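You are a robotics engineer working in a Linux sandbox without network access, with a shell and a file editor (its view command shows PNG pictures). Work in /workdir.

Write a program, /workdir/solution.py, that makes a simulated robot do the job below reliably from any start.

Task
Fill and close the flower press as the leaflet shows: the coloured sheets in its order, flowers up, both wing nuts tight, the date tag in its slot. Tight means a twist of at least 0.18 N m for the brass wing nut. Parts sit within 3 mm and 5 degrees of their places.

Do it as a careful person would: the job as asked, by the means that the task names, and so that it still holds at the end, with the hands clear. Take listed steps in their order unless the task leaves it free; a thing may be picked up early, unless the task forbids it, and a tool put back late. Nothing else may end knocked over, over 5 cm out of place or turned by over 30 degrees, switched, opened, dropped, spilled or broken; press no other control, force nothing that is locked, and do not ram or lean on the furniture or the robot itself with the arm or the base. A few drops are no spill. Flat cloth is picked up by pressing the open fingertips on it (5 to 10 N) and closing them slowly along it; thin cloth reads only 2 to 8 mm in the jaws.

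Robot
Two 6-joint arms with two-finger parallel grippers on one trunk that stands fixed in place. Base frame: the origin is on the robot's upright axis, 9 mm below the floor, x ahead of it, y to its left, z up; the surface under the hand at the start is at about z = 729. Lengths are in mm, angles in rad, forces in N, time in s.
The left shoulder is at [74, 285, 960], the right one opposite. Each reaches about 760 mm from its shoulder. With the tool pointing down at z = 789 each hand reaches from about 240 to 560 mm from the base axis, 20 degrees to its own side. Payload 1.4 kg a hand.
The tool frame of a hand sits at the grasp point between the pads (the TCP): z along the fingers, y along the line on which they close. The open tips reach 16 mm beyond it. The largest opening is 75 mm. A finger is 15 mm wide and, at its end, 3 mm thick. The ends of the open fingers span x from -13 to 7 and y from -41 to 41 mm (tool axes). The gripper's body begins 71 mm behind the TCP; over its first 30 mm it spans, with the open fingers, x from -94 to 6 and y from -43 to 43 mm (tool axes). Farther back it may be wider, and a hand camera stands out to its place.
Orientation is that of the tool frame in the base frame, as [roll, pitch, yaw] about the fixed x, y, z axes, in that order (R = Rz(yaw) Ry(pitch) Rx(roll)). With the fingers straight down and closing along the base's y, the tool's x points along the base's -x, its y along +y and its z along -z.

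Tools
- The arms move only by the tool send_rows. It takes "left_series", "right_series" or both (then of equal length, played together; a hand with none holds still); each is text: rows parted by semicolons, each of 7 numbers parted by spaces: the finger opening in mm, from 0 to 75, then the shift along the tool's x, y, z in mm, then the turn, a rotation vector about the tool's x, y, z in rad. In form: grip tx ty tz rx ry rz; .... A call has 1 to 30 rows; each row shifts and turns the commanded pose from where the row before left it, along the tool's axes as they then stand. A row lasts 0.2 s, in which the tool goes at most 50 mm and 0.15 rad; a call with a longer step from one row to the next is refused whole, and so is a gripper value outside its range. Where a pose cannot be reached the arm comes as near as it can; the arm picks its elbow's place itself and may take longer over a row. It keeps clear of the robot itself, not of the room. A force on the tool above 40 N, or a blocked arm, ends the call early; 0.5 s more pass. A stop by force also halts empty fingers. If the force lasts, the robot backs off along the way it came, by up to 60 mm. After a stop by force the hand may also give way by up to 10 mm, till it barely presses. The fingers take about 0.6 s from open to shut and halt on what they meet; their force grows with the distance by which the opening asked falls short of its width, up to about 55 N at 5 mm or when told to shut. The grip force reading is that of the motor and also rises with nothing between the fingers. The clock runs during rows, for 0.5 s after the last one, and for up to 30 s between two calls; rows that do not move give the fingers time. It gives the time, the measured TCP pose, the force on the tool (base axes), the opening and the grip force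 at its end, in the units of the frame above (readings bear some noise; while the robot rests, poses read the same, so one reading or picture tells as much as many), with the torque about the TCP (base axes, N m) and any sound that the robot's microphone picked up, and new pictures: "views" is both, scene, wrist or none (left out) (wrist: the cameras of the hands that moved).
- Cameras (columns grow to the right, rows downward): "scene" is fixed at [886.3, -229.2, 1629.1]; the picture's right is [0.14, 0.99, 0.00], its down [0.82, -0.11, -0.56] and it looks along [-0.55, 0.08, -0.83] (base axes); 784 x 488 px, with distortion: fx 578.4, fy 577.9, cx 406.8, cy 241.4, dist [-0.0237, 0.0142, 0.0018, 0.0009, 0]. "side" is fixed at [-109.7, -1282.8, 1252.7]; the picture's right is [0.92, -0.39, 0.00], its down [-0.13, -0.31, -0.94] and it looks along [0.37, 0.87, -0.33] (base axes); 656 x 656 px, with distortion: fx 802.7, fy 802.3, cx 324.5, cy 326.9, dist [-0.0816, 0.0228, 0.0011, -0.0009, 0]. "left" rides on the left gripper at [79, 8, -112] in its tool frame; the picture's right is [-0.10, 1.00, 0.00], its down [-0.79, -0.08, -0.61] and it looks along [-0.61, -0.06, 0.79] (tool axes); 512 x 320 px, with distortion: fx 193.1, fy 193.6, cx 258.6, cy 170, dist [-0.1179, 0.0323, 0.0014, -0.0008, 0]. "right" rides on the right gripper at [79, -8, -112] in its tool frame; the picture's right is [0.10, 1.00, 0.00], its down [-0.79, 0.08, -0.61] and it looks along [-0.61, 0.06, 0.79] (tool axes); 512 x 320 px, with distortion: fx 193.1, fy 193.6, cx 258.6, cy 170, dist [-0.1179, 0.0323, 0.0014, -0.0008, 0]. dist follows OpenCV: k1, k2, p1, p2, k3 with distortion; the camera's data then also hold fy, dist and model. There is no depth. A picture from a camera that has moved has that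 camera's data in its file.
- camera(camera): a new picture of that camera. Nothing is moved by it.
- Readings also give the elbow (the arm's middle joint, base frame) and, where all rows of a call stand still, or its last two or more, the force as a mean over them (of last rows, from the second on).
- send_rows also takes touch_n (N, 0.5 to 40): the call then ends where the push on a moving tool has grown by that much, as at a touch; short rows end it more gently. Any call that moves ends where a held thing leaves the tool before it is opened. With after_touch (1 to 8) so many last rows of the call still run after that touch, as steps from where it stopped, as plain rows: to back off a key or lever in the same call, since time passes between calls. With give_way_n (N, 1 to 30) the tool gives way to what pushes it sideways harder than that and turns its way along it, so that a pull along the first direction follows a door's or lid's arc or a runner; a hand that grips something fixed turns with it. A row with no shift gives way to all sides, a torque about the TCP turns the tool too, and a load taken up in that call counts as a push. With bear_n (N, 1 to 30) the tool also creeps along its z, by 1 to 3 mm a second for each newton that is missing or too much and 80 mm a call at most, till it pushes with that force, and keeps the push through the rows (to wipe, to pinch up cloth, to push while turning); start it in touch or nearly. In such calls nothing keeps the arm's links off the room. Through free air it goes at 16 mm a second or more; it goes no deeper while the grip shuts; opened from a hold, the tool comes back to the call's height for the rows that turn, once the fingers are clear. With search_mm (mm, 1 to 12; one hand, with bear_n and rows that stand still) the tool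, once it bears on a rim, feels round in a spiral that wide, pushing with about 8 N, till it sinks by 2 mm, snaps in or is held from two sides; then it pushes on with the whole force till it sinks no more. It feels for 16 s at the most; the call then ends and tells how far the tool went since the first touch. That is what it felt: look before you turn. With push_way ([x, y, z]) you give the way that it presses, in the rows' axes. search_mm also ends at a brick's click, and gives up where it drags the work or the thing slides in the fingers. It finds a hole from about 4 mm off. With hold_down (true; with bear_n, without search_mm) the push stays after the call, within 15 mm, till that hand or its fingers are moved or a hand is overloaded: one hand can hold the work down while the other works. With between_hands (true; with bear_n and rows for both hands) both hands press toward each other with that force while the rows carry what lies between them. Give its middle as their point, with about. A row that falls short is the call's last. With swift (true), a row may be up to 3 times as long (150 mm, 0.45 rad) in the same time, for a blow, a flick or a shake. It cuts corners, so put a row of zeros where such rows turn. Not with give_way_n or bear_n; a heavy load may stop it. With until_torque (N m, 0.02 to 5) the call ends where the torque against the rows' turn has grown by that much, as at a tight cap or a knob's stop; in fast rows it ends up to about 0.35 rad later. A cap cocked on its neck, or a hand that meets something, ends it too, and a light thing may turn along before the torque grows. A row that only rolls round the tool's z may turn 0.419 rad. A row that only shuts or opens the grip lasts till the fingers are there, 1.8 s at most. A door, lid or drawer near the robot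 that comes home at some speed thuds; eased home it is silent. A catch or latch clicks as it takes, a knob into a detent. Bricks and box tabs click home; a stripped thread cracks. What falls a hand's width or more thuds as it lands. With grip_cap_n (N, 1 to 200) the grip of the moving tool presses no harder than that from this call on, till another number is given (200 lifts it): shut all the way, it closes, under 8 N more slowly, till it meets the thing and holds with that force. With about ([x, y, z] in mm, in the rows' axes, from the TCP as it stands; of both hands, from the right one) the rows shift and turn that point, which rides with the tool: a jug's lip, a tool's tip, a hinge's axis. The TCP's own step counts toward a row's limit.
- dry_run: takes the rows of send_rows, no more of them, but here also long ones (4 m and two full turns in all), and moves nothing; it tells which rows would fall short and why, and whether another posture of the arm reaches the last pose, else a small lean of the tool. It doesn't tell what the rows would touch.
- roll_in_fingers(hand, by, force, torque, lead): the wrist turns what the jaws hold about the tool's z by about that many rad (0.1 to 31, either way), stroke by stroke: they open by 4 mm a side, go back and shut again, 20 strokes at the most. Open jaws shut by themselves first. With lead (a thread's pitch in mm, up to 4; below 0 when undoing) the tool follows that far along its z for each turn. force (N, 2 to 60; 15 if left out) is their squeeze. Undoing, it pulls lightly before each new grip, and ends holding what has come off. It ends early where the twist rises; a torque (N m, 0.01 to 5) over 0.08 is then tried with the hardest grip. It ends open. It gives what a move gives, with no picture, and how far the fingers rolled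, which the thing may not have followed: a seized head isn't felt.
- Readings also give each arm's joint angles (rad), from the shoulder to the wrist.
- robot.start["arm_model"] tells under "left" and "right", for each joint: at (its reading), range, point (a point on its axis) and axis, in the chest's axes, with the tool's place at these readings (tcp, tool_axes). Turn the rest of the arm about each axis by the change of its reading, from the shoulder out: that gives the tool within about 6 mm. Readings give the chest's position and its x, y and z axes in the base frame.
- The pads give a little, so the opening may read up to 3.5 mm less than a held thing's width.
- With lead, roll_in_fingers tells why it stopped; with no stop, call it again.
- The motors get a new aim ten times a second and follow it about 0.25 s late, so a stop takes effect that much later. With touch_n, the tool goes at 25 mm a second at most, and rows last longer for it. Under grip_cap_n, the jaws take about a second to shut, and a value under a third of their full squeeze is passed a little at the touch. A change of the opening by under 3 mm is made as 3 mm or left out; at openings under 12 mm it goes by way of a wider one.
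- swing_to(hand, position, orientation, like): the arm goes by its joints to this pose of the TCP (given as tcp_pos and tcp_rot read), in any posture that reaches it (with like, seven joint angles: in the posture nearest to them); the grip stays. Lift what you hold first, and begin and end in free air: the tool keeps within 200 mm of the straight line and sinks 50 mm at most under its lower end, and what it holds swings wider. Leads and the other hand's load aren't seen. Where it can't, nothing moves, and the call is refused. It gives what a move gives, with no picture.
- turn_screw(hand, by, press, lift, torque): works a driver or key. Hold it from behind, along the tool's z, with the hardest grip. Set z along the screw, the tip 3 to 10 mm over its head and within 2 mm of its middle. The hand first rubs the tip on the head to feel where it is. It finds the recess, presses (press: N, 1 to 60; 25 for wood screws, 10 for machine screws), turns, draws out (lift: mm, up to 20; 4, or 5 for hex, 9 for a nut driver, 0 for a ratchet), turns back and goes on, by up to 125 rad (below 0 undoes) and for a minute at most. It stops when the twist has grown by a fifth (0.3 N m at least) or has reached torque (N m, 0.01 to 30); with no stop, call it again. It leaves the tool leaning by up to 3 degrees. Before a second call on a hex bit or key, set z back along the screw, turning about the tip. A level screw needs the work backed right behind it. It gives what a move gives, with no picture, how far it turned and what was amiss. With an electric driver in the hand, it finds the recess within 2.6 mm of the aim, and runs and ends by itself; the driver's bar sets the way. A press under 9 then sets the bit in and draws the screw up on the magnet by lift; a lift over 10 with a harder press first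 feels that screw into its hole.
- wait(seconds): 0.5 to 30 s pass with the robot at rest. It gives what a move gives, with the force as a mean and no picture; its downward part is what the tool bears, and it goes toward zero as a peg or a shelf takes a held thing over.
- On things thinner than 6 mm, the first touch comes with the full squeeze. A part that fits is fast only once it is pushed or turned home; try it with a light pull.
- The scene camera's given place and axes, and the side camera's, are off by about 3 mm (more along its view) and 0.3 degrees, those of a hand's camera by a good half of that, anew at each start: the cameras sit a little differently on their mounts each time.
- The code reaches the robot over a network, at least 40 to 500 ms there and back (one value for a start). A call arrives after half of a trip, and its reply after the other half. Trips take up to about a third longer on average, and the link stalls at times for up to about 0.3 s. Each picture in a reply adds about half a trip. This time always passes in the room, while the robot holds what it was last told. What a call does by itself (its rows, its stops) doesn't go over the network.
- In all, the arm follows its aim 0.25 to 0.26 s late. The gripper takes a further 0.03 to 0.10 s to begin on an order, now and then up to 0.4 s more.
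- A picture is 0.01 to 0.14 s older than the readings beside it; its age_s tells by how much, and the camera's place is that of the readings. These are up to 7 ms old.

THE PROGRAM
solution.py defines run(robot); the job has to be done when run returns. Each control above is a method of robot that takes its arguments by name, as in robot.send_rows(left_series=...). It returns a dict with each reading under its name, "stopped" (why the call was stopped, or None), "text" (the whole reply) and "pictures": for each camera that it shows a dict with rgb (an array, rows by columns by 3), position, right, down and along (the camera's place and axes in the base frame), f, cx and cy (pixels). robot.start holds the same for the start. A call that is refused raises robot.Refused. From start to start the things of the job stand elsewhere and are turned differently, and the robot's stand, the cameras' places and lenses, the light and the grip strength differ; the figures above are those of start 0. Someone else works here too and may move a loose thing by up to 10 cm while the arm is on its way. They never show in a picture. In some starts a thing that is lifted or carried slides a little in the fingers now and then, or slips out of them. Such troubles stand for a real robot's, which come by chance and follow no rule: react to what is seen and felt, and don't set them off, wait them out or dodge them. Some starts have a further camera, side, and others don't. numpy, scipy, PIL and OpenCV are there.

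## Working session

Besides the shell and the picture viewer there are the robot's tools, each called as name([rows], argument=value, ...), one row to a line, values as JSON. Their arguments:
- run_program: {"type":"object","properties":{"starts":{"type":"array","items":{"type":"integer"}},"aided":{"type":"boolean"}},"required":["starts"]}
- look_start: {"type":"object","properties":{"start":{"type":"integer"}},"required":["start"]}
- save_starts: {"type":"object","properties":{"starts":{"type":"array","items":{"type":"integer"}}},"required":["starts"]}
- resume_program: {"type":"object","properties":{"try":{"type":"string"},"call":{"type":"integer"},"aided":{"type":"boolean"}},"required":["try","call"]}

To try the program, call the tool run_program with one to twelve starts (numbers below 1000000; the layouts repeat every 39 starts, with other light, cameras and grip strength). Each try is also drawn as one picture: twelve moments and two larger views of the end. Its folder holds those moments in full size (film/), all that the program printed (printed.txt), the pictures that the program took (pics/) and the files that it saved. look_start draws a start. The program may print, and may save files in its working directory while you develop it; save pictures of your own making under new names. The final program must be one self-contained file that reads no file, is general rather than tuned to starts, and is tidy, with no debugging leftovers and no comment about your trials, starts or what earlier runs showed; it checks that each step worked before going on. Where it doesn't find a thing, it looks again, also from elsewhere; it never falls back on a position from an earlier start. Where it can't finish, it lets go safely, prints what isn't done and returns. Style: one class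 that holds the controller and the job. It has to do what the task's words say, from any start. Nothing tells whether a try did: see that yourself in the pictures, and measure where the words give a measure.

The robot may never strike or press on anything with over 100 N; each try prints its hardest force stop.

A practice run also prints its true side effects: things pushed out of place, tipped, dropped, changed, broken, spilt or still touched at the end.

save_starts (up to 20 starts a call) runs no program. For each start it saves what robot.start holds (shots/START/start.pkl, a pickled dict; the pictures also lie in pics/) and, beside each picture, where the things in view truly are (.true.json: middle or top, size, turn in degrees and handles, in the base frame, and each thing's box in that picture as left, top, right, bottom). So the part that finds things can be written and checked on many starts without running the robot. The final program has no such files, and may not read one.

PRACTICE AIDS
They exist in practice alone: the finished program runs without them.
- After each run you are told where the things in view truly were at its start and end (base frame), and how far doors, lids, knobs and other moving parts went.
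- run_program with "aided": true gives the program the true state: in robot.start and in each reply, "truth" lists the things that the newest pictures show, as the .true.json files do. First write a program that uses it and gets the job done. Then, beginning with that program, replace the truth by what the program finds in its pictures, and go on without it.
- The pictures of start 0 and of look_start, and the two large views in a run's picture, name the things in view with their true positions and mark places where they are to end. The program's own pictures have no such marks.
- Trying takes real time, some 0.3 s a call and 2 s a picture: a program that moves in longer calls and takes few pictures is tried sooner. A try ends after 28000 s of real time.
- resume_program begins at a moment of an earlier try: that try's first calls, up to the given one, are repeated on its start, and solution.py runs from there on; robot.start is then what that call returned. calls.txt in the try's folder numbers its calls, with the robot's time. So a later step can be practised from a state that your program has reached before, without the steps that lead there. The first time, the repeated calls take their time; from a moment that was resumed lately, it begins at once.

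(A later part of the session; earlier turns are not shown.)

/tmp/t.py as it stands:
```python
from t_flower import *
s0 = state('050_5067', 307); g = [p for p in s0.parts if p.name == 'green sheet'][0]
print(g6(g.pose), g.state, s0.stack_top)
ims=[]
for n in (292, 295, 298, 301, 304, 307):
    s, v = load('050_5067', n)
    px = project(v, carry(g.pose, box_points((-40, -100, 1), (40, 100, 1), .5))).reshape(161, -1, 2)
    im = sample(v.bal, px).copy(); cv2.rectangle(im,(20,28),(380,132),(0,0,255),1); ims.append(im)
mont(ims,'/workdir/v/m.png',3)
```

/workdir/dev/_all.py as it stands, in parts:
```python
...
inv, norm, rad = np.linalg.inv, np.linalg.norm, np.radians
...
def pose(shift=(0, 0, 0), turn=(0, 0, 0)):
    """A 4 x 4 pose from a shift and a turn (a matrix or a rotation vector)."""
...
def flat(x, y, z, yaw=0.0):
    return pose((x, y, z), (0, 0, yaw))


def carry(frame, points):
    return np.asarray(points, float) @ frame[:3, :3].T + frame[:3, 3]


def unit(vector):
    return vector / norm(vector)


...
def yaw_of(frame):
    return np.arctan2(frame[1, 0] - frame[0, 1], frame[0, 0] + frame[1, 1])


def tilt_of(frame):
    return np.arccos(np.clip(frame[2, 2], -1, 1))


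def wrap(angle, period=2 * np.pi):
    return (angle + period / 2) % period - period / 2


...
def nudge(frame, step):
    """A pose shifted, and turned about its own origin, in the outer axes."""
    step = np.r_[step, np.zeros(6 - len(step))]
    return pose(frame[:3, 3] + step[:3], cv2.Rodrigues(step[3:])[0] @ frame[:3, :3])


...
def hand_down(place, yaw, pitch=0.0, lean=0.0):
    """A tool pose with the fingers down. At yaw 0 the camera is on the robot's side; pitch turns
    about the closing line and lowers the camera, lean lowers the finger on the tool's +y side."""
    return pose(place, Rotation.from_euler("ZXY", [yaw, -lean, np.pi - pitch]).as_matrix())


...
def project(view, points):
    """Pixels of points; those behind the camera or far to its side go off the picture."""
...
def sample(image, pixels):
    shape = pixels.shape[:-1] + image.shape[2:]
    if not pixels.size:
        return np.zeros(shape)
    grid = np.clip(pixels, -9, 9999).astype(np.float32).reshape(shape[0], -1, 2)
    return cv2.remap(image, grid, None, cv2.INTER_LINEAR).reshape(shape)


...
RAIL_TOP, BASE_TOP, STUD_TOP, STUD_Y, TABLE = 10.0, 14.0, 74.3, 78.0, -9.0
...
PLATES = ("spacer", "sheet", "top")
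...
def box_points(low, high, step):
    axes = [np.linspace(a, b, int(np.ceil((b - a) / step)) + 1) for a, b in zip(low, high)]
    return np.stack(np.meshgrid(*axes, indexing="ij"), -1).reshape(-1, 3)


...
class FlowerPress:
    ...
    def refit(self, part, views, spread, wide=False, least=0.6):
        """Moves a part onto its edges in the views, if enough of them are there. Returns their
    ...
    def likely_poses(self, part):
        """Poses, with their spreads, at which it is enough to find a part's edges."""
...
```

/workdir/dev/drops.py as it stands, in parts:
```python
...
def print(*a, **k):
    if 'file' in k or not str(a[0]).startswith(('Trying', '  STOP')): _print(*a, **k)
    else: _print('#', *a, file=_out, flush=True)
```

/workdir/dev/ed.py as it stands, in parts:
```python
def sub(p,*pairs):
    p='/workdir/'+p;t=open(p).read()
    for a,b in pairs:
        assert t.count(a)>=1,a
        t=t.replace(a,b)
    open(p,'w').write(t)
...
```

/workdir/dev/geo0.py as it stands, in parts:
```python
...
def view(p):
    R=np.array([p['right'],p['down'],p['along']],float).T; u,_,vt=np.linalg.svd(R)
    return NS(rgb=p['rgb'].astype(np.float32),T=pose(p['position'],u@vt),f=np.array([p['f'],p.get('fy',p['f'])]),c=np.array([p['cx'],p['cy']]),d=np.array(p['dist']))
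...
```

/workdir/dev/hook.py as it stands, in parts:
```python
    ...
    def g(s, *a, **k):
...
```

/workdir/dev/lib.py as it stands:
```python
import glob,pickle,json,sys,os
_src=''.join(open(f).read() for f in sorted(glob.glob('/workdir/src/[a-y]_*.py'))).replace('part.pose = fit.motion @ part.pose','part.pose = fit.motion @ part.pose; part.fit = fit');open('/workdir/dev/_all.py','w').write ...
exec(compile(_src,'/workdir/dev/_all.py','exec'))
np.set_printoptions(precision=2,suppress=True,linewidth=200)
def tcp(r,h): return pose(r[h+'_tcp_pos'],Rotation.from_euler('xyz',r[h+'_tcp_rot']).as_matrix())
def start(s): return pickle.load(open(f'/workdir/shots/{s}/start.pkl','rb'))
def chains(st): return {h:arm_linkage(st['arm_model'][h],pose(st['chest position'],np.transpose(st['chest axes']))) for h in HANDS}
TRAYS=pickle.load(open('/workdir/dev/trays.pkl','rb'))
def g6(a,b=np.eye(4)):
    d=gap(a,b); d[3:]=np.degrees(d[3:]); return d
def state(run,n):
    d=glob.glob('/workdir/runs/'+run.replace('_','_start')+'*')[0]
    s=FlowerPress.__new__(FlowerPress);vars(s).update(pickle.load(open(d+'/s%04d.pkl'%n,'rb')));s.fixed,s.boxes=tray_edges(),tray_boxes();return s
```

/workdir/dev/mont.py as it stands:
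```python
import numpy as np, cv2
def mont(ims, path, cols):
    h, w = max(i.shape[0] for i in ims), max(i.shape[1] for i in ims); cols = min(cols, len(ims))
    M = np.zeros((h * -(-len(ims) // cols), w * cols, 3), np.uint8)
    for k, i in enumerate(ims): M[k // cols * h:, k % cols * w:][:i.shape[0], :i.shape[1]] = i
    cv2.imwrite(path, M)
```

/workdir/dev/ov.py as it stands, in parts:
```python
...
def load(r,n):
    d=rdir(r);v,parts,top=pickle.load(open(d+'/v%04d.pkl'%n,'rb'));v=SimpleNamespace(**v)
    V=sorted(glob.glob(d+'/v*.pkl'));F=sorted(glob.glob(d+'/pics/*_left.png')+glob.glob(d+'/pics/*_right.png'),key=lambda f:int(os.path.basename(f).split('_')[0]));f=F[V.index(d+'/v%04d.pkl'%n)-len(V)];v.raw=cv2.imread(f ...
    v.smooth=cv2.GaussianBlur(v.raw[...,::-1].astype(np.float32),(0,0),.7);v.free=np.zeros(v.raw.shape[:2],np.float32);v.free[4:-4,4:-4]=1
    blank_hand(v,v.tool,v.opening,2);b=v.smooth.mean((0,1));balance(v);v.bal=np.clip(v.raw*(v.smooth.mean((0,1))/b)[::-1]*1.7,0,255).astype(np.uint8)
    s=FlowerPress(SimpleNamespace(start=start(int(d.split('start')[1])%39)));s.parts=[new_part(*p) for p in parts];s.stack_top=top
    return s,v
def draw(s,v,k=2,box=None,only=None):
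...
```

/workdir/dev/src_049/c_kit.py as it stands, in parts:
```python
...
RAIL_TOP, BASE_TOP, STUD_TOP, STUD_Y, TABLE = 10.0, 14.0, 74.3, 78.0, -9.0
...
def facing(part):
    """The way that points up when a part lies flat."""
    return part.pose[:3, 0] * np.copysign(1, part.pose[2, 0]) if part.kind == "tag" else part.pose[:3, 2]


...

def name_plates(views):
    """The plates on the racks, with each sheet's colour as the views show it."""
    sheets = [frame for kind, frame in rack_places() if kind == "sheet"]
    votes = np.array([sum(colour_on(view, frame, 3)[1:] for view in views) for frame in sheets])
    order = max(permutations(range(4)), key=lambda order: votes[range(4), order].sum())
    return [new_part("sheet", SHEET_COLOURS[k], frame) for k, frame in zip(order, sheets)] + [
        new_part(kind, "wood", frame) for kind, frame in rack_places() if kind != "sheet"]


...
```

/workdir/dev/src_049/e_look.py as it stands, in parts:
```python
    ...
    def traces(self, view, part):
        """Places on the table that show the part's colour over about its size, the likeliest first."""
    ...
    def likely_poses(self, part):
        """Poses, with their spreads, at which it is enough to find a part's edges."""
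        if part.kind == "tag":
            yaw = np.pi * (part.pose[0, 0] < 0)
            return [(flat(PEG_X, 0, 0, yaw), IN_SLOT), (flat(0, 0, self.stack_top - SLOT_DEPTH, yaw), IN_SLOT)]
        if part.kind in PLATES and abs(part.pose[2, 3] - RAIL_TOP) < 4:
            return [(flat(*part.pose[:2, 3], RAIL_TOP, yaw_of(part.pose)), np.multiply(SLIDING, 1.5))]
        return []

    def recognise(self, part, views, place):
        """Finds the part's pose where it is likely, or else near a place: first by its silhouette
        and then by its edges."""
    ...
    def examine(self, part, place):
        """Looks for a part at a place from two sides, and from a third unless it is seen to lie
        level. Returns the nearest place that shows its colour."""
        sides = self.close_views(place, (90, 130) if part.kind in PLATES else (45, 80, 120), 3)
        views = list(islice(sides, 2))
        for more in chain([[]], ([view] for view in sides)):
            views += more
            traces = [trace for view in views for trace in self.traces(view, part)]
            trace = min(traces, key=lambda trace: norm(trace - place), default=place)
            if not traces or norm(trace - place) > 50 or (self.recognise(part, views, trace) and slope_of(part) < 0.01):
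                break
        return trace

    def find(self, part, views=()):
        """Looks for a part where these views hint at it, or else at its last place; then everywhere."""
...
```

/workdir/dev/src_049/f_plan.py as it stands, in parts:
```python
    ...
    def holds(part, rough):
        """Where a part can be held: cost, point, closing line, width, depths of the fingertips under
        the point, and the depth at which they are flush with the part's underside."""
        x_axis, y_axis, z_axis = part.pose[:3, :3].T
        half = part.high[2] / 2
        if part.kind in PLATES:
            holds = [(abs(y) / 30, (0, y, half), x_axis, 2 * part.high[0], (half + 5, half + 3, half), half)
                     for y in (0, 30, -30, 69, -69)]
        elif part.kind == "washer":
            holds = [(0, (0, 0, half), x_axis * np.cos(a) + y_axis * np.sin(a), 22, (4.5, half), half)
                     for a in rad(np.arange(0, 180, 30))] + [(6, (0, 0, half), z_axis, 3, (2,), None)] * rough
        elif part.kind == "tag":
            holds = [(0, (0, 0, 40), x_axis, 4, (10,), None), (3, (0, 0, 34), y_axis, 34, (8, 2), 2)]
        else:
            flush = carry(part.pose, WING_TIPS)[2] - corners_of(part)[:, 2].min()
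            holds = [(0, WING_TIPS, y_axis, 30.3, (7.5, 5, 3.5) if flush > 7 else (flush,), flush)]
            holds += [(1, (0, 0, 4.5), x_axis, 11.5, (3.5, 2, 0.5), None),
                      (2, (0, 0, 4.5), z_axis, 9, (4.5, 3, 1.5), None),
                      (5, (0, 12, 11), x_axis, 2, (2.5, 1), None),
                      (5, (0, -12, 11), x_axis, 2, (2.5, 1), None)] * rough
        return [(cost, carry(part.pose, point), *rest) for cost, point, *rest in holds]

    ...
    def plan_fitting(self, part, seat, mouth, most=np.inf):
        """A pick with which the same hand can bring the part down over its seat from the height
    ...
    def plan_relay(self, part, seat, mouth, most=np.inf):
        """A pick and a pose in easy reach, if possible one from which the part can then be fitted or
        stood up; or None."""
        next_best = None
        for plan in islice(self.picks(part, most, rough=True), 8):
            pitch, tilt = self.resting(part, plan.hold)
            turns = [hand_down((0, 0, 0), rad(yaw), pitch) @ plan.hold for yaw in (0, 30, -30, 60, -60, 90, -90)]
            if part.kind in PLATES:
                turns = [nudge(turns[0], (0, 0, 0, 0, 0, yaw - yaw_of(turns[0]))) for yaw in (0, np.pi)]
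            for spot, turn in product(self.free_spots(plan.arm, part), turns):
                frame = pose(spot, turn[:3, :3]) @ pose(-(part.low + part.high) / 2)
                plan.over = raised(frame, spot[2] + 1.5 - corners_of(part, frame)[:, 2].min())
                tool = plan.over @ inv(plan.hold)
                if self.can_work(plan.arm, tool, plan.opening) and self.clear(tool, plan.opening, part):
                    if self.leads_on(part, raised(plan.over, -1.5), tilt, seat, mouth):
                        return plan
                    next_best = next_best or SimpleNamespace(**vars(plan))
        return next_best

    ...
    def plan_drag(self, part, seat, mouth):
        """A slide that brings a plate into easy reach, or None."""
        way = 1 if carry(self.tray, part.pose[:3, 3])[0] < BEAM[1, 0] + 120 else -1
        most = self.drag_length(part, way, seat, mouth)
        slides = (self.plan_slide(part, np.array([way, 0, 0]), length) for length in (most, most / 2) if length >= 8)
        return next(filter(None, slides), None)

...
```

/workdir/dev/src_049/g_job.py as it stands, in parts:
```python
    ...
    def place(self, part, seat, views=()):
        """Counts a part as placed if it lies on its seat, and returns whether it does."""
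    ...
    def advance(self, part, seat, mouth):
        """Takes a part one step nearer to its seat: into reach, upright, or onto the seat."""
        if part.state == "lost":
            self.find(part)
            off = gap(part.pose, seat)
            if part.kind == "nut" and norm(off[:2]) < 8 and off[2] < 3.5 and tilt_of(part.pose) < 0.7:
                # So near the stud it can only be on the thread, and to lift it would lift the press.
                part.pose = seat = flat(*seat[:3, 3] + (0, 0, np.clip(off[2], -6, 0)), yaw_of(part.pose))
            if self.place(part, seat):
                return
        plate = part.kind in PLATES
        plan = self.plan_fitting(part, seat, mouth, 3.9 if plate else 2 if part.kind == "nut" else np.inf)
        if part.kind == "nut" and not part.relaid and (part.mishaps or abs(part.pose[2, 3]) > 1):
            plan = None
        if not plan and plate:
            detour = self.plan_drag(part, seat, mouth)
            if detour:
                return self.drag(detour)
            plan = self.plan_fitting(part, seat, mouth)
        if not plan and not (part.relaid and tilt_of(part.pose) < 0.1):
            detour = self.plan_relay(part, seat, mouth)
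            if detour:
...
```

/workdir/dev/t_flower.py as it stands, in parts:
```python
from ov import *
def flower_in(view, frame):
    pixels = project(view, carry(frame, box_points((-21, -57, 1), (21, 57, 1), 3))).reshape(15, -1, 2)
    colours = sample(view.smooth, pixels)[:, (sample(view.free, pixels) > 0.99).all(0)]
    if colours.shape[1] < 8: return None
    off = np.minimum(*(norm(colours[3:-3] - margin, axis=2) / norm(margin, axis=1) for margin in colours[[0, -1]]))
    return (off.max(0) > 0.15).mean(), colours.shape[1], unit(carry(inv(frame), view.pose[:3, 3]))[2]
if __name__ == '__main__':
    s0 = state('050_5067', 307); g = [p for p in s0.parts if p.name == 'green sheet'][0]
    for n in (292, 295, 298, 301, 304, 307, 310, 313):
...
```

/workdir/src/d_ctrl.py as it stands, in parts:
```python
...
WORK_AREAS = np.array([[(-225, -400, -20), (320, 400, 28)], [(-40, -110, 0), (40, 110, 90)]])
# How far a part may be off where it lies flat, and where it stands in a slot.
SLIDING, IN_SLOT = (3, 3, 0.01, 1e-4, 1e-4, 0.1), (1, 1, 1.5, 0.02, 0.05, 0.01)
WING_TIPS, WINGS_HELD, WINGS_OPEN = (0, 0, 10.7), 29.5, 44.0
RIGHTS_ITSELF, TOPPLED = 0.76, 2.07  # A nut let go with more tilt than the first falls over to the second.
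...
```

View /workdir/v/m.png

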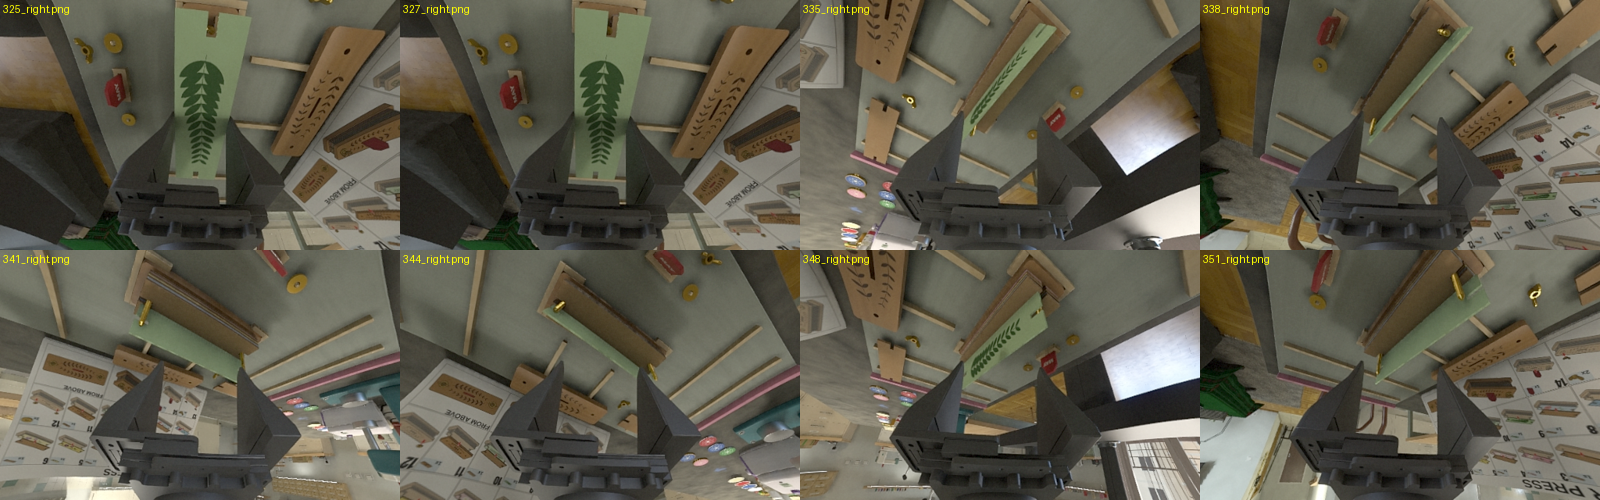

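```bash
cd /workdir/dev && PYTHONPATH=.:$PYTHONPATH python3 /tmp/t.py
```

```text
[ 5.77  3.65 62.38  1.84 86.41 -2.54] lost 35.400000000000006
```

View /workdir/v/m.png

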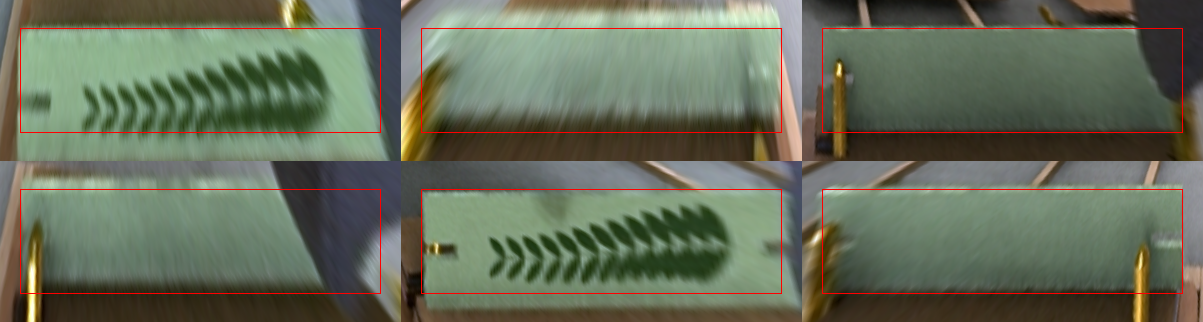

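```bash
cd /workdir/dev && python3 - <<'E'
t=open('t_flower.py').read()
i=t.index('def flower_in'); j=t.index("if __name__")
t=t[:i]+'''def flower_in(view, frame):
    pixels = project(view, carry(frame, box_points((-12, -56, 1), (12, 56, 1), 4))).reshape(7, -1, 2)
    shades = np.log(sample(view.smooth, pixels) + 5)
    free = sample(view.free, pixels) > 0.99
    steps = abs(np.diff(shades, axis=1)).max(2)[free[:, 1:] & free[:, :-1]]
    if len(steps) < 100: return None
    return (steps > 0.15).mean(), len(steps), unit(carry(inv(frame), view.pose[:3, 3]))[2]
'''+t[j:]
open('t_flower.py','w').write(t)
E
python3 t_flower.py
```

```text
292 (np.float64(0.6122448979591837), 196, np.float64(0.25482528251411224))
295 (np.float64(0.0), 196, np.float64(-0.18784719937173053))
298 (np.float64(0.0), 196, np.float64(-0.5811391366174451))
301 (np.float64(0.0), 177, np.float64(-0.24238759952630573))
304 (np.float64(0.5969387755102041), 196, np.float64(0.4408976999595492))
307 (np.float64(0.0), 196, np.float64(-0.4328735436376506))
310 (np.float64(0.00510204081632653), 196, np.float64(-0.15595464759791974))
313 (np.float64(0.14795918367346939), 196, np.float64(0.11529878877668975))
yellow sheet 64 [0.37 0.38 0.42 0.47 0.5  0.54 0.58]
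green sheet 77 [0.37 0.56 0.65 0.7  0.75 0.77 0.78]
spacer 292 [0.   0.   0.   0.   0.07 0.12 0.15]
pink sheet 37 [0.26 0.3  0.33 0.36 0.41 0.42 0.42]
blue sheet 54 [0.26 0.31 0.34 0.4  0.44 0.5  0.5 ]
```

```bash
cd /workdir/dev && cp -r ../src src_050 && cat > /tmp/e.py <<'E'
from ed import *
sub('src/f_plan.py',
("""                     for y in (0, 30, -30, 69, -69)]
""", """                     for y in (0, 30, -30, 69, -69)]
            upper = np.copysign(part.high[0] - 7, x_axis[2])
            holds += [(2, (upper, 0, half), z_axis, 2 * half, (6, 2), None)] * rough
"""),
("""            turns = [hand_down((0, 0, 0), rad(yaw), pitch) @ plan.hold for yaw in (0, 30, -30, 60, -60, 90, -90)]
            if part.kind in PLATES:
                turns = [nudge(turns[0], (0, 0, 0, 0, 0, yaw - yaw_of(turns[0]))) for yaw in (0, np.pi)]
""", """            turns = [hand_down((0, 0, 0), rad(yaw), pitch) @ plan.hold for yaw in (0, 30, -30, 60, -60, 90, -90)]
            if part.kind in PLATES:
                # Held by its faces, a plate is set down aslant, so that it sinks onto its back.
                aslant = pose(turn=(0, -np.copysign(0.85, part.pose[2, 0]), 0))
                turn = aslant if plan.width < 20 else turns[0]
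                turns = [nudge(turn, (0, 0, 0, 0, 0, yaw - yaw_of(turn))) for yaw in (0, np.pi)]
"""))
sub('src/e_look.py',
("""            return [(flat(*part.pose[:2, 3], RAIL_TOP, yaw_of(part.pose)), np.multiply(SLIDING, 1.5))]
        return []
""", """            return [(flat(*part.pose[:2, 3], RAIL_TOP, yaw_of(part.pose)), np.multiply(SLIDING, 1.5))]
        against_studs = [pose((7 * side, 0, self.stack_top + part.high[0]), (0, 1.4 * side, 0)) for side in (1, -1)]
        twin = flat(0, 0, 0, np.pi * (part.pose[1, 1] < 0))
        return [(frame @ twin, ON_EDGE) for frame in against_studs if part.kind in PLATES]
"""))
sub('src/d_ctrl.py',
("""# How far a part may be off where it lies flat, and where it stands in a slot.
SLIDING, IN_SLOT = (3, 3, 0.01, 1e-4, 1e-4, 0.1), (1, 1, 1.5, 0.02, 0.05, 0.01)
""", """# How far a part may be off where it lies flat, stands in a slot, or leans on the studs.
SLIDING, IN_SLOT, ON_EDGE = (3, 3, 0.01, 1e-4, 1e-4, 0.1), (1, 1, 1.5, 0.02, 0.05, 0.01), (2, 5, 1, 0.01, 0.15, 0.01)
"""))
E
PYTHONPATH=.:$PYTHONPATH python3 /tmp/e.py; sed -n 75,229p ../src/b_vision.py
```

```text
def rectangle(x0, x1, y0, y1):
    return [(x1, y0), (x1, y1), (x0, y1), (x0, y0), (x1, y0)]


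def circle(radius, count, x=0.0, y=0.0):
    angles = np.linspace(0, 2 * np.pi, count + 1)
    return np.c_[np.cos(angles), np.sin(angles)] * radius / np.cos(np.pi / count) + (x, y)


def carry_edges(frame, edges):
    out = edges.copy()
    out[:, :9] = (edges[:, :9].reshape(-1, 3) @ frame[:3, :3].T).reshape(-1, 9)
    out[:, :3] += frame[:3, 3]
    return out


def outline(view, frame, pieces, colour):
    """Edge samples along the outline of convex bodies as this camera sees them."""
    corners = [carry(frame, piece) for piece in pieces]
    pixels = [project(view, points).astype(np.float32) for points in corners]
    orders = [cv2.convexHull(p, clockwise=True, returnPoints=False)[:, 0] for p in pixels]
    toward = view.pose[:3, 3] - frame[:3, 3]
    lines = []
    for k, order in enumerate(orders):
        edges = edge_line(corners[k][np.r_[order, order[0]]], colour, face=toward / norm(toward), step=1.5, trim=0)
        others = [pixels[j][orders[j]] for j in range(len(pieces)) if j != k]
        lines.append(edges[[all(cv2.pointPolygonTest(hull, tuple(beside), True) < -0.5 for hull in others)
                            for beside in project(view, edges[:, :3] + edges[:, 6:9])]])
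    return np.vstack(lines)


def window(view, marks, place, size):
    """A small picture of the marks around a place, and the view that goes with it."""
    scale = 36 * ((place - view.pose[:3, 3]) @ view.pose[:3, 2]) / (size * view.focal[0])
    offset = 32 - scale * project(view, place)
    zoomed = SimpleNamespace(pose=view.pose, lens=view.lens, focal=view.focal * scale,
                             centre=view.centre * scale + offset)
    return zoomed, cv2.warpAffine(marks, np.c_[np.eye(2) * scale, offset], (64, 64))


def covered(view, marks, frame, pieces):
    """The sum of the marks under the silhouette of convex bodies."""
    mask = np.zeros(marks.shape, np.uint8)
    for piece in pieces:
        corners = np.clip(project(view, carry(frame, piece)) * 16, -1e5, 1e5).astype(np.int32)
        cv2.fillConvexPoly(mask, cv2.convexHull(corners), 1, shift=4)
    return (marks * mask).sum()


def hidden_by(eye, points, frame, low, high):
    """Which points a box hides from the eye."""
    start = carry(inv(frame), eye)
    ray = carry(inv(frame), points) - start + 1e-9
    a, b = (low - start) / ray, (high - start) / ray
    enter, leave = np.minimum(a, b).max(1), np.maximum(a, b).min(1)
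    return (enter < leave) & (enter < 1) & (leave > 0)


def edge_pixels(view, edges):
    """Pixels and outward normals of edge samples, how far each is to be trusted, and its flow: the
    pixels that it goes along its normal for each mm along x, y and z."""
    pixels = project(view, edges[:, :3])
    slope = np.stack([project(view, edges[:, :3] + 0.01 * axis) - pixels for axis in np.eye(3)], 2) * 100
    along = np.einsum("nij,nj->ni", slope, edges[:, 3:6])
    length = norm(along, axis=1) + 1e-9
    normals = along[:, ::-1] * (1, -1) / length[:, None]
    normals *= np.sign(np.einsum("ni,nij,nj->n", normals, slope, edges[:, 6:9]))[:, None]
    flow = np.einsum("ni,nij->nj", normals, slope)
    wall = np.clip(-flow[:, 2] * edges[:, 12], 0, 3)
    trust = (sample(view.free, pixels) > 0.99) * np.minimum(length, 1) / (1 + wall ** 2)
    return pixels, normals, trust, flow


def edge_slopes(view, edges, pixels, normals, offsets):
    """How sharply each sample's colour ends, at offsets half a pixel apart along its normal."""
    offsets = np.r_[offsets[0] - 0.5, offsets, offsets[-1] + 0.5]
    line = pixels[:, None] + offsets[:, None] * normals[:, None]
    across = (normals[:, ::-1] * (1, -1))[:, None]
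    colours = sum(sample(view.smooth, line + k * across) for k in (-1.2, 0, 1.2)) / 3
    change, wanted = colours[:, :-2] - colours[:, 2:], edges[:, None, 9:12]
    fading = (change * (wanted - 0.9)).sum(2) / norm(wanted - 0.9, axis=2)
    hue = hue_distance(colours, wanted)
    paling = (hue[:, 2:] - hue[:, :-2]) * colours[:, 1:-1].sum(2)
    # Shiny brass is bright or dark by turns, but always yellower than what lies behind it.
    on_dark, darker = np.clip((45 - colours[:, -1:].mean(2)) / 15, 0, 1), -change.mean(2)
    brass = np.maximum(change @ (0.1, 0.6, -1) + on_dark * (change @ (0.5, 0.2, 0)),
                       np.minimum(darker, 3 * paling + 0.4 * darker))
    return np.select([(wanted == COLOURS[name]).all(2) for name in ("brass", "red")], [brass, change @ (1.5, -2, 0)],
                     np.minimum(norm(change, axis=2), 2 * np.maximum(fading, paling)))


def edge_offsets(view, edges, pixels, normals, reach):
    """The offset and the strength (0 to 1) of the best edge near each sample."""
    offsets = np.arange(-reach - 0.5, reach + 0.51, 0.5)
    slopes = edge_slopes(view, edges, pixels, normals, offsets)
    before, here, after = slopes[:, :-2], slopes[:, 1:-1], slopes[:, 2:]
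    score = here * ((here >= before) & (here > after)) * np.exp(-0.5 * (offsets[1:-1] / reach) ** 2)
    best = np.arange(len(edges)), score.argmax(1)
    bend = np.minimum(before[best] - 2 * here[best] + after[best], -1e-6)
    fine = np.clip(0.25 * (before[best] - after[best]) / bend, -0.5, 0.5)
    return offsets[best[1] + 1] + fine, np.clip((score[best] - 2) / 6, 0, 1)


def about(pivot, step):
    """The motion that turns about a pivot and shifts."""
    return pose(np.add(pivot, step[:3]), step[3:6]) @ pose(np.negative(pivot))


def fit_edges(sights, pivot, spread, reaches=(6, 4, 2.5, 2, 2), start=np.zeros(6)):
    """Moves edges rigidly onto what (view, edges) pairs show. spread holds the standard deviations,
    or the covariance, of the shift and of the turn about the pivot."""
    spread = np.asarray(spread, float)
    prior = np.eye(7) / 0.1 ** 2
    prior[:6, :6] = inv(spread) if spread.ndim == 2 else np.diag(spread ** -2)
    state = np.r_[start, 0.0]  # The last entry is how far blur swells all outlines, in pixels.
    for reach in reaches:
        motion, parts = about(pivot, state), []
        for view, edges in sights:
            if len(edges):
                edges = carry_edges(motion, edges)
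                pixels, normals, trust, flow = edge_pixels(view, edges)
                offset, strength = edge_offsets(view, edges, pixels + state[6] * normals, normals, reach)
                lever = edges[:, :3] - pivot - state[:3]
                parts.append(np.c_[flow, np.cross(lever, flow), np.ones(len(flow)), offset, strength, trust])
        rows = np.vstack(parts + [np.zeros((1, 10))])
        jacobian, (offset, strength, trust) = rows[:, :7], rows[:, 7:].T
        step = np.zeros(7)
        for k in range(8):
            width = max(0.8, 0.6 * reach * 0.8 ** k)
            weight = trust * strength / (1 + ((offset - jacobian @ step) / width) ** 2) ** 2
            weight /= max(0.5, reach / 4) ** 2
            information = jacobian.T @ (jacobian * weight[:, None])
            step = np.linalg.solve(information + prior, jacobian.T @ (weight * offset) - prior @ state)
        state = state + step
    found = (trust * (strength > 0.1) * (abs(offset - jacobian @ step) < 1)).sum()
    return SimpleNamespace(step=state[:6], motion=about(pivot, state), found=found,
                           share=found / max(trust.sum(), 1e-6), covariance=inv(information + prior)[:6, :6])


def best_start(sights, pivot, steps, reach):
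    """Of some small steps, the one that lays the edges best onto the picture's."""
    score = np.zeros(len(steps))
    offsets = np.arange(-reach, reach + 0.1, 0.5)
    for view, edges in sights:
        pixels, normals, trust, flow = edge_pixels(view, edges)
        use = np.flatnonzero(trust > 0)
        use = use[::len(use) // 400 + 1]
        if len(use):
            slopes = np.clip(edge_slopes(view, edges[use], pixels[use], normals[use], offsets) - 2, 0, 8)
            slopes = cv2.GaussianBlur(slopes, (21, 1), 4)
            slopes[:, [0, -1]] = 0
            jacobian = np.c_[flow[use], np.cross(edges[use, :3] - pivot, flow[use])]
            index = np.clip(2 * (jacobian @ steps.T + reach) + 0.5, 0, len(offsets) - 1).astype(int)
            score += np.take_along_axis(slopes, index, 1).sum(0)
    return steps[score.argmax()]
```

```bash
cd /workdir/dev && cat > /tmp/e.py <<'E'
from ed import *
sub('src/f_plan.py', ("np.copysign(0.85, part.pose[2, 0])", "np.copysign(1, part.pose[2, 0])"))
sub('src/c_kit.py', ('''def name_plates(views):''', '''def flower_on(view, frame):
    """Above zero if a sheet at this pose has its flower on the side of its z axis; its back is plain."""
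    pixels = project(view, carry(frame, box_points((-12, -56, 1), (12, 56, 1), 4))).reshape(7, -1, 2)
    shades, free = np.log(sample(view.smooth, pixels) + 5), sample(view.free, pixels) > 0.99
    patterned = abs(np.diff(shades, axis=1)).max(2)[free[:, 1:] & free[:, :-1]] > 0.15
    return (patterned - 0.12).sum() * unit(carry(inv(frame), view.pose[:3, 3]))[2]


def name_plates(views):'''))
sub('src/e_look.py', ('''                break
        return trace
''', '''                break
        if part.kind == "sheet" and part.state != "lost" and sum(flower_on(view, part.pose) for view in views) < 0:
            part.pose = part.pose @ pose((0, 0, part.high[2]), (0, np.pi, 0))
        return trace
'''))
sub('src/g_job.py', ('''            if self.place(part, seat):
                return
''', '''            if self.place(part, seat):
                return
            if part.kind == "sheet" and tilt_of(part.pose) > 2.3:
                part.state = "lost"
                raise RuntimeError(f"the {part.name} lies with its flower down")
'''))
E
PYTHONPATH=.:$PYTHONPATH python3 /tmp/e.py
cat > /tmp/t.py <<'E'
from ov import *
import time
s = state('050_5067', 287); g = [p for p in s.parts if p.name == 'green sheet'][0]
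views=[load('050_5067', n)[1] for n in (292,295,298)]
for k in (2,3):
    g.state='lost'
    tr=[t for v in views[:k] for t in s.traces(v,g)]; print(tr)
    t=time.time(); print(s.recognise(g, views[:k], min(tr,key=lambda t:norm(t-(0,0,40)))), g6(g.pose), g.fit.share, [flower_on(v,g.pose) for v in views[:k]], time.time()-t)
seat=flat(0,0,s.stack_top)
def T(T):
    y, l, p = Rotation.from_matrix(T[:3, :3]).as_euler('ZXY', degrees=True); return np.r_[T[:3, 3], y, wrap(180 - p, 360), -l]
t=time.time(); print(s.plan_fitting(g,seat,STUD_TOP), s.plan_drag(g,seat,STUD_TOP)); p=s.plan_relay(g,seat,STUD_TOP); print(time.time()-t)
if p: print(p.arm.name, p.cost, p.opening, T(g.pose@p.grasp), g6(p.over), T(p.over@inv(p.hold)))
E
PYTHONPATH=.:$PYTHONPATH python3 /tmp/t.py
```

```text
[array([  1.58, -14.45,  40.3 ])]
False [ 0.57 -0.51 82.58 -0.5  -0.3  -0.07] 0.45117353576812574 [np.float64(14.05468785517946), np.float64(-6.9014805949847595)] 0.48837995529174805
[array([  1.58, -14.45,  40.3 ]), array([70.19, 10.6 ,  4.6 ])]
False [ 0.57 -0.51 82.58 -0.5  -0.3  -0.07] 0.27285172656603635 [np.float64(14.05468785517946), np.float64(-6.9014805949847595), np.float64(-8.432291408376472)] 0.7680661678314209
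namespace(arm=namespace(name='right', side=-1, linkage=namespace(keep=[0, 1, 3, 4, 5, 6], axes=array([[ 0.  ,  0.  ,  1.  ],
       [-0.22,  0.97,  0.  ],
       [-0.22,  0.97,  0.  ],
       [-0.22,  0.97,  0.  ],
       [-0.97, -0.22, -0.01],
       [ 0.  ,  0.01, -1.  ]]), tool=array([[  -1.  ,   -0.01,    0.  ,  321.7 ],
       [  -0.01,    1.  ,    0.01, -229.2 ],
       [  -0.  ,    0.01,   -1.  ,  980.4 ],
       [   0.  ,    0.  ,    0.  ,    1.  ]]), points=array([[  60.1, -300.1,  919.1],
       [  79.6, -295.6,  960. ],
       [ 118.9, -286.6, 1220.9],
       [ 364.7, -230.2, 1220.9],
       [ 403.6, -221.3, 1147.1],
       [ 365.2, -229.8, 1111.6]]), at=array([0.23, 0.15, 1.66, 1.33, 1.56, 0.22]), limits=array([[-2.58,  3.02],
       [-1.54,  2.06],
       [ 0.03,  3.05],
       [-1.54,  1.54],
       [ 0.03,  3.11],
       [-2.06,  2.06]])), error=array([-0.02,  0.01,  0.  , -0.  , -0.06,  0.05, -1.91,  0.18, -0.3 , -0.  , -0.  ,  0.01,  7.05, -7.97,  8.85, -0.  , -0.02,  0.01,  0.  , -0.  ,  0.  , -0.01, -0.08,  0.17,  0.  ,  0.  ,  0.  ]), doubt=array([[ 0.  , -0.  , -0.  ,  0.  ,  0.  ,  0.  , -0.  , -0.  , -0.  , -0.  ,  0.  ,  0.  ,  0.01, -0.02, -0.  ,  0.  , -0.  , -0.  ,  0.  , -0.  , -0.  ,  0.  ,  0.  , -0.  ,  0.  ,  0.  , -0.  ],
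       [-0.  ,  0.  , -0.  , -0.  , -0.  ,  0.  ,  0.  ,  0.  , -0.  , -0.  , -0.  , -0.  , -0.  , -0.  ,  0.01,  0.  , -0.  , -0.  , -0.  , -0.  ,  0.  , -0.  , -0.  , -0.  ,  0.  ,  0.  ,  0.  ],
       [-0.  , -0.  ,  0.  , -0.  ,  0.  ,  0.  , -0.  ,  0.  ,  0.  ,  0.  ,  0.  , -0.  ,  0.  ,  0.  ,  0.  , -0.  ,  0.  , -0.  , -0.  ,  0.  ,  0.  ,  0.  ,  0.  ,  0.  , -0.  ,  0.  , -0.  ],
       [ 0.  , -0.  , -0.  ,  0.  ,  0.  ,  0.  , -0.  , -0.  , -0.  , -0.  , -0.  ,  0.  ,  0.  , -0.  , -0.  ,  0.  , -0.  ,  0.  ,  0.  , -0.  , -0.  ,  0.  ,  0.  , -0.  ,  0.  , -0.  , -0.  ],
       [ 0.  , -0.  ,  0.  ,  0.  ,  0.  ,  0.  ,  0.  ,  0.  , -0.  , -0.  ,  0.  ,  0.  ,  0.  ,  0.  , -0.  ,  0.  ,  0.  ,  0.  ,  0.  ,  0.  , -0.  , -0.  ,  0.  , -0.  ,  0.  ,  0.  , -0.  ],
       [ 0.  ,  0.  ,  0.  ,  0.  ,  0.  ,  0.  , -0.  , -0.01, -0.  , -0.  ,  0.  , -0.  ,  0.  , -0.  ,  0.  ,  0.  , -0.  ,  0.  ,  0.  , -0.  , -0.  , -0.  ,  0.  , -0.  ,  0.  ,  0.  ,  0.  ],
       [-0.  ,  0.  , -0.  , -0.  ,  0.  , -0.  ,  0.05,  0.  ,  0.12,  0.  ,  0.  , -0.  , -0.04, -0.01,  0.14, -0.  ,  0.  , -0.  , -0.  ,  0.  ,  0.  , -0.01, -0.02,  0.  , -0.  ,  0.  , -0.  ],
       [-0.  ,  0.  ,  0.  , -0.  ,  0.  , -0.01,  0.  ,  0.6 ,  0.03, -0.  , -0.  ,  0.01, -0.  ,  0.02,  0.06,  0.  ,  0.  , -0.  , -0.  ,  0.  ,  0.  , -0.02,  0.  ,  0.  ,  0.  ,  0.  , -0.  ],
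       [-0.  , -0.  ,  0.  , -0.  , -0.  , -0.  ,  0.12,  0.03,  0.96,  0.  , -0.  , -0.  , -0.01, -0.03,  0.99, -0.  ,  0.  ,  0.  , -0.  ,  0.  ,  0.  , -0.01,  0.01,  0.01, -0.  , -0.  , -0.  ],
       [-0.  , -0.  ,  0.  , -0.  , -0.  , -0.  ,  0.  , -0.  ,  0.  ,  0.  ,  0.  ,  0.  , -0.  , -0.  , -0.  , -0.  ,  0.  ,  0.  ,  0.  , -0.  ,  0.  ,  0.  , -0.  ,  0.  , -0.  , -0.  ,  0.  ],
       [ 0.  , -0.  ,  0.  , -0.  ,  0.  ,  0.  ,  0.  , -0.  , -0.  ,  0.  ,  0.  ,  0.  , -0.  , -0.  , -0.  , -0.  ,  0.  , -0.  ,  0.  ,  0.  ,  0.  ,  0.  , -0.  ,  0.  , -0.  ,  0.  , -0.  ],
       [ 0.  , -0.  , -0.  ,  0.  ,  0.  , -0.  , -0.  ,  0.01, -0.  ,  0.  ,  0.  ,  0.  ,  0.  , -0.  , -0.  , -0.  , -0.  ,  0.  ,  0.  , -0.  , -0.  ,  0.  , -0.  , -0.  ,  0.  ,  0.  ,  0.  ],
       [ 0.01, -0.  ,  0.  ,  0.  ,  0.  ,  0.  , -0.04, -0.  , -0.01, -0.  , -0.  ,  0.  ,  1.31, -3.27,  0.09,  0.  , -0.  , -0.01,  0.  ,  0.  , -0.  ,  0.  ,  0.04, -0.  ,  0.  ,  0.  ,  0.  ],
       [-0.02, -0.  ,  0.  , -0.  ,  0.  , -0.  , -0.01,  0.02, -0.03, -0.  , -0.  , -0.  , -3.27, 10.04,  0.01,  0.  , -0.  ,  0.02, -0.  ,  0.  , -0.  , -0.01, -0.  , -0.  ,  0.  ,  0.  , -0.  ],
       [-0.  ,  0.01,  0.  , -0.  , -0.  ,  0.  ,  0.14,  0.06,  0.99, -0.  , -0.  , -0.  ,  0.09,  0.01,  3.57,  0.  , -0.  , -0.  , -0.  ,  0.  ,  0.  , -0.1 , -0.02, -0.04,  0.  ,  0.  ,  0.  ],
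       [ 0.  ,  0.  , -0.  ,  0.  ,  0.  ,  0.  , -0.  ,  0.  , -0.  , -0.  , -0.  , -0.  ,  0.  ,  0.  ,  0.  ,  0.  , -0.  , -0.  ,  0.  , -0.  , -0.  , -0.  ,  0.  , -0.  ,  0.  ,  0.  , -0.  ],
       [-0.  , -0.  ,  0.  , -0.  ,  0.  , -0.  ,  0.  ,  0.  ,  0.  ,  0.  ,  0.  , -0.  , -0.  , -0.  , -0.  , -0.  ,  0.  , -0.  ,  0.  ,  0.  , -0.  ,  0.  , -0.  ,  0.  , -0.  , -0.  , -0.  ],
       [-0.  , -0.  , -0.  ,  0.  ,  0.  ,  0.  , -0.  , -0.  ,  0.  ,  0.  , -0.  ,  0.  , -0.01,  0.02, -0.  , -0.  , -0.  ,  0.  ,  0.  , -0.  ,  0.  ,  0.  ,  0.  , -0.  ,  0.  , -0.  , -0.  ],
       [ 0.  , -0.  , -0.  ,  0.  ,  0.  ,  0.  , -0.  , -0.  , -0.  ,  0.  ,  0.  ,  0.  ,  0.  , -0.  , -0.  ,  0.  ,  0.  ,  0.  ,  0.  , -0.  ,  0.  , -0.  ,  0.  , -0.  , -0.  ,  0.  , -0.  ],
       [-0.  , -0.  ,  0.  , -0.  ,  0.  , -0.  ,  0.  ,  0.  ,  0.  , -0.  ,  0.  , -0.  ,  0.  ,  0.  ,  0.  , -0.  ,  0.  , -0.  , -0.  ,  0.  , -0.  ,  0.  ,  0.  ,  0.  , -0.  ,  0.  ,  0.  ],
       [-0.  ,  0.  ,  0.  , -0.  , -0.  , -0.  ,  0.  ,  0.  ,  0.  ,  0.  ,  0.  , -0.  , -0.  , -0.  ,  0.  , -0.  , -0.  ,  0.  ,  0.  , -0.  ,  0.  , -0.  , -0.  , -0.  , -0.  , -0.  , -0.  ],
       [ 0.  , -0.  ,  0.  ,  0.  , -0.  , -0.  , -0.01, -0.02, -0.01,  0.  ,  0.  ,  0.  ,  0.  , -0.01, -0.1 , -0.  ,  0.  ,  0.  , -0.  ,  0.  , -0.  ,  0.36,  0.  ,  0.  , -0.  ,  0.  ,  0.  ],
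       [ 0.  , -0.  ,  0.  ,  0.  ,  0.  ,  0.  , -0.02,  0.  ,  0.01, -0.  , -0.  , -0.  ,  0.04, -0.  , -0.02,  0.  , -0.  ,  0.  ,  0.  ,  0.  , -0.  ,  0.  ,  0.34,  0.  , -0.  , -0.  , -0.  ],
       [-0.  , -0.  ,  0.  , -0.  , -0.  , -0.  ,  0.  ,  0.  ,  0.01,  0.  ,  0.  , -0.  , -0.  , -0.  , -0.04, -0.  ,  0.  , -0.  , -0.  ,  0.  , -0.  ,  0.  ,  0.  ,  0.32, -0.  ,  0.  ,  0.  ],
       [ 0.  ,  0.  , -0.  ,  0.  ,  0.  ,  0.  , -0.  ,  0.  , -0.  , -0.  , -0.  ,  0.  ,  0.  ,  0.  ,  0.  ,  0.  , -0.  ,  0.  , -0.  , -0.  , -0.  , -0.  , -0.  , -0.  ,  0.  ,  0.  ,  0.  ],
       [ 0.  ,  0.  ,  0.  , -0.  ,  0.  ,  0.  ,  0.  ,  0.  , -0.  , -0.  ,  0.  ,  0.  ,  0.  ,  0.  ,  0.  ,  0.  , -0.  , -0.  ,  0.  ,  0.  , -0.  ,  0.  , -0.  ,  0.  ,  0.  ,  0.  ,  0.  ],
       [-0.  ,  0.  , -0.  , -0.  , -0.  ,  0.  , -0.  , -0.  , -0.  ,  0.  , -0.  ,  0.  ,  0.  , -0.  ,  0.  , -0.  , -0.  , -0.  , -0.  ,  0.  , -0.  ,  0.  , -0.  ,  0.  ,  0.  ,  0.  ,  0.  ]]), joints=array([0.27, 0.73, 1.45, 0.97, 1.62, 1.9 ]), lead=array([0., 0., 0., 0., 0., 0.]), held=None, hold=array([[ 0.  ,  1.  ,  0.01, -0.77],
       [ 1.  , -0.  , -0.01, -0.17],
       [-0.01,  0.01, -1.  , 12.15],
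       [ 0.  ,  0.  ,  0.  ,  1.  ]]), width=np.float64(52.0), origin=(array([[   0.  ,    1.  ,    0.  ,  -33.11],
       [   1.  ,   -0.  ,   -0.  , -244.35],
       [  -0.  ,    0.  ,   -1.  ,   21.  ],
       [   0.  ,    0.  ,    0.  ,    1.  ]]), np.float64(10.000038968078439)), grey=array([45.68, 46.6 , 36.49], dtype=float32), parked=False, adrift=True, read=array([[   0.06,    1.  ,    0.01,  479.7 ],
       [   1.  ,   -0.06,   -0.05, -152.  ],
       [  -0.05,    0.01,   -1.  ,  824.8 ],
       [   0.  ,    0.  ,    0.  ,    1.  ]]), opening=57.6, force=array([ 0. , -0.3, -1.2]), torque=array([ 0.03, -0.01,  0.  ]), aim=array([[   0.06,    1.  ,    0.01,  479.7 ],
       [   1.  ,   -0.06,   -0.05, -152.  ],
       [  -0.05,    0.01,   -1.  ,  824.8 ],
       [   0.  ,    0.  ,    0.  ,    1.  ]]), grip=58.0, told_mount=array([[   0.1 ,   -0.79,   -0.61,   79.46],
       [   1.  ,    0.08,    0.06,   -7.39],
       [   0.  ,   -0.61,    0.79, -112.01],
       [   0.  ,    0.  ,    0.  ,    1.  ]]), mount=array([[   0.1 ,   -0.79,   -0.61,   81.88],
       [   1.  ,    0.08,    0.06,   -7.14],
       [   0.  ,   -0.61,    0.79, -112.98],
       [   0.  ,    0.  ,    0.  ,    1.  ]])), part=namespace(kind='sheet', colour='green', name='green sheet', pose=array([[ 1.  ,  0.  , -0.01,  0.57],
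       [-0.  ,  1.  ,  0.01, -0.51],
       [ 0.01, -0.01,  1.  , 82.58],
       [ 0.  ,  0.  ,  0.  ,  1.  ]]), state='lost', edges=array([[ 26.  , -86.49,   2.4 , ...,   1.51,   1.2 ,   1.8 ],
       [ 26.  , -82.47,   2.4 , ...,   1.51,   1.2 ,   1.8 ],
       [ 26.  , -78.44,   2.4 , ...,   1.51,   1.2 ,   1.8 ],
       ...,
       [ 14.75, -90.  ,   2.4 , ...,   1.51,   1.2 ,   1.8 ],
       [ 18.65, -90.  ,   2.4 , ...,   1.51,   1.2 ,   1.8 ],
       [ 22.55, -90.  ,   2.4 , ...,   1.51,   1.2 ,   1.8 ]], shape=(122, 13)), pieces=[array([[-26. , -90. ,   0. ],
       [-26. , -90. ,   1.8],
       [-26. ,  90. ,   0. ],
       [-26. ,  90. ,   1.8],
       [ 26. , -90. ,   0. ],
       [ 26. , -90. ,   1.8],
       [ 26. ,  90. ,   0. ],
       [ 26. ,  90. ,   1.8]])], skin=array([[-26. , -90. ,   0. ],
       [-26. , -90. ,   1.8],
       [-26. , -85. ,   0. ],
       ...,
       [ 26. ,  85. ,   1.8],
       [ 26. ,  90. ,   0. ],
       [ 26. ,  90. ,   1.8]], shape=(888, 3)), low=array([-26., -90.,  -0.]), high=array([26. , 90. ,  1.8]), relaid=False, mishaps=1, fit=namespace(step=array([-2.39, -1.66, -0.27, -0.03, -0.04,  0.01]), motion=array([[ 1.  , -0.01, -0.04,  1.76],
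       [ 0.01,  1.  ,  0.03, -3.79],
       [ 0.04, -0.03,  1.  ,  2.99],
       [ 0.  ,  0.  ,  0.  ,  1.  ]]), found=np.float64(14.047126441356827), share=np.float64(0.27285172656603635), covariance=array([[ 1.9 ,  0.09, -2.85, -0.03,  0.01, -0.02],
       [ 0.09,  1.01,  0.15,  0.  , -0.  ,  0.  ],
       [-2.85,  0.15,  5.16,  0.05, -0.01,  0.03],
       [-0.03,  0.  ,  0.05,  0.  , -0.  ,  0.  ],
       [ 0.01, -0.  , -0.01, -0.  ,  0.  , -0.  ],
       [-0.02,  0.  ,  0.03,  0.  , -0.  ,  0.  ]]))), grasp=array([[-0.  ,  1.  , -0.  ,  0.  ],
       [ 1.  ,  0.  ,  0.01,  0.72],
       [ 0.01,  0.  , -1.  , 11.01],
       [ 0.  ,  0.  ,  0.  ,  1.  ]]), hold=array([[-0.  ,  1.  ,  0.01, -0.82],
       [ 1.  ,  0.  , -0.  , -0.  ],
       [ 0.  ,  0.01, -1.  , 11.  ],
       [ 0.  ,  0.  ,  0.  ,  1.  ]]), turn=(np.float64(-1.5720524164274656), np.float64(0.0), np.float64(-0.0053061785545690555)), rough=False, cost=np.float64(0.3303435472386135), width=np.float64(52.0), opening=np.float64(66.0), flush=np.False_, press=np.int64(0), over=array([[ 1. , -0. , -0. ,  0. ],
       [ 0. ,  1. ,  0. , -0. ],
       [ 0. ,  0. ,  1. , 74.3],
       [ 0. ,  0. ,  0. ,  1. ]])) None
0.21088218688964844
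right 0.09776377750619178 66.0 [  0.51   0.31  93.58 -90.07   0.    -0.3 ] [ -63.   -245.01   12.29   -0.5    -0.      0.  ] [ -63.   -244.19   23.29  -90.      0.     -0.  ]
```

```bash
cd /workdir/dev && cat > /tmp/t.py <<'E'
from ov import *
s = state('050_5067', 287); g = [p for p in s.parts if p.name == 'green sheet'][0]
V={n:load('050_5067', n)[1] for n in (292,295,298,301,304,307)}
P=s.likely_poses(g)
for ns in ((292,295),(292,295,298),(301,304),(301,304,307)):
  for fr,sp in P:
    g.pose=fr; r=s.refit(g,[V[n] for n in ns],sp,wide=True,least=0); print(ns, '%.2f'%r, '%.0f'%g.fit.found, g6(g.pose))
g.pose=P[0][0]; s.refit(g,list(V.values()),P[0][1],wide=True,least=0); print(g6(g.pose),g.fit.share); g.state='loose'
mont([draw(s,v,2,(*project(v,g.pose[:3,3]),120),[g]) for v in V.values()],'/workdir/v/m.png',3)
E
PYTHONPATH=.:$PYTHONPATH python3 /tmp/t.py
```

```text
(292, 295) 0.55 58 [ 6.62  3.72 60.05  2.18 88.16 -2.26]
(292, 295) 0.49 92 [ -7.06   0.78  60.3    1.28 -45.81  -1.15]
(292, 295, 298) 0.78 184 [ 5.84  3.84 62.03  1.73 84.08 -2.41]
(292, 295, 298) 0.29 75 [ -6.92   9.08  62.11   0.87 -51.37   1.36]
(301, 304) 0.83 107 [ 5.54  3.68 63.43  2.06 86.92 -2.15]
(301, 304) 0.39 58 [  1.09  11.48  62.95   0.04 -71.22  -2.51]
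(301, 304, 307) 0.77 111 [ 6.88  3.25 61.44  2.08 85.3  -2.2 ]
(301, 304, 307) 0.41 98 [ -8.57  -7.14  62.12  -1.8  -44.35  -1.02]
[ 6.82  3.49 61.31  2.02 85.97 -2.45] 0.7004439382215942
```

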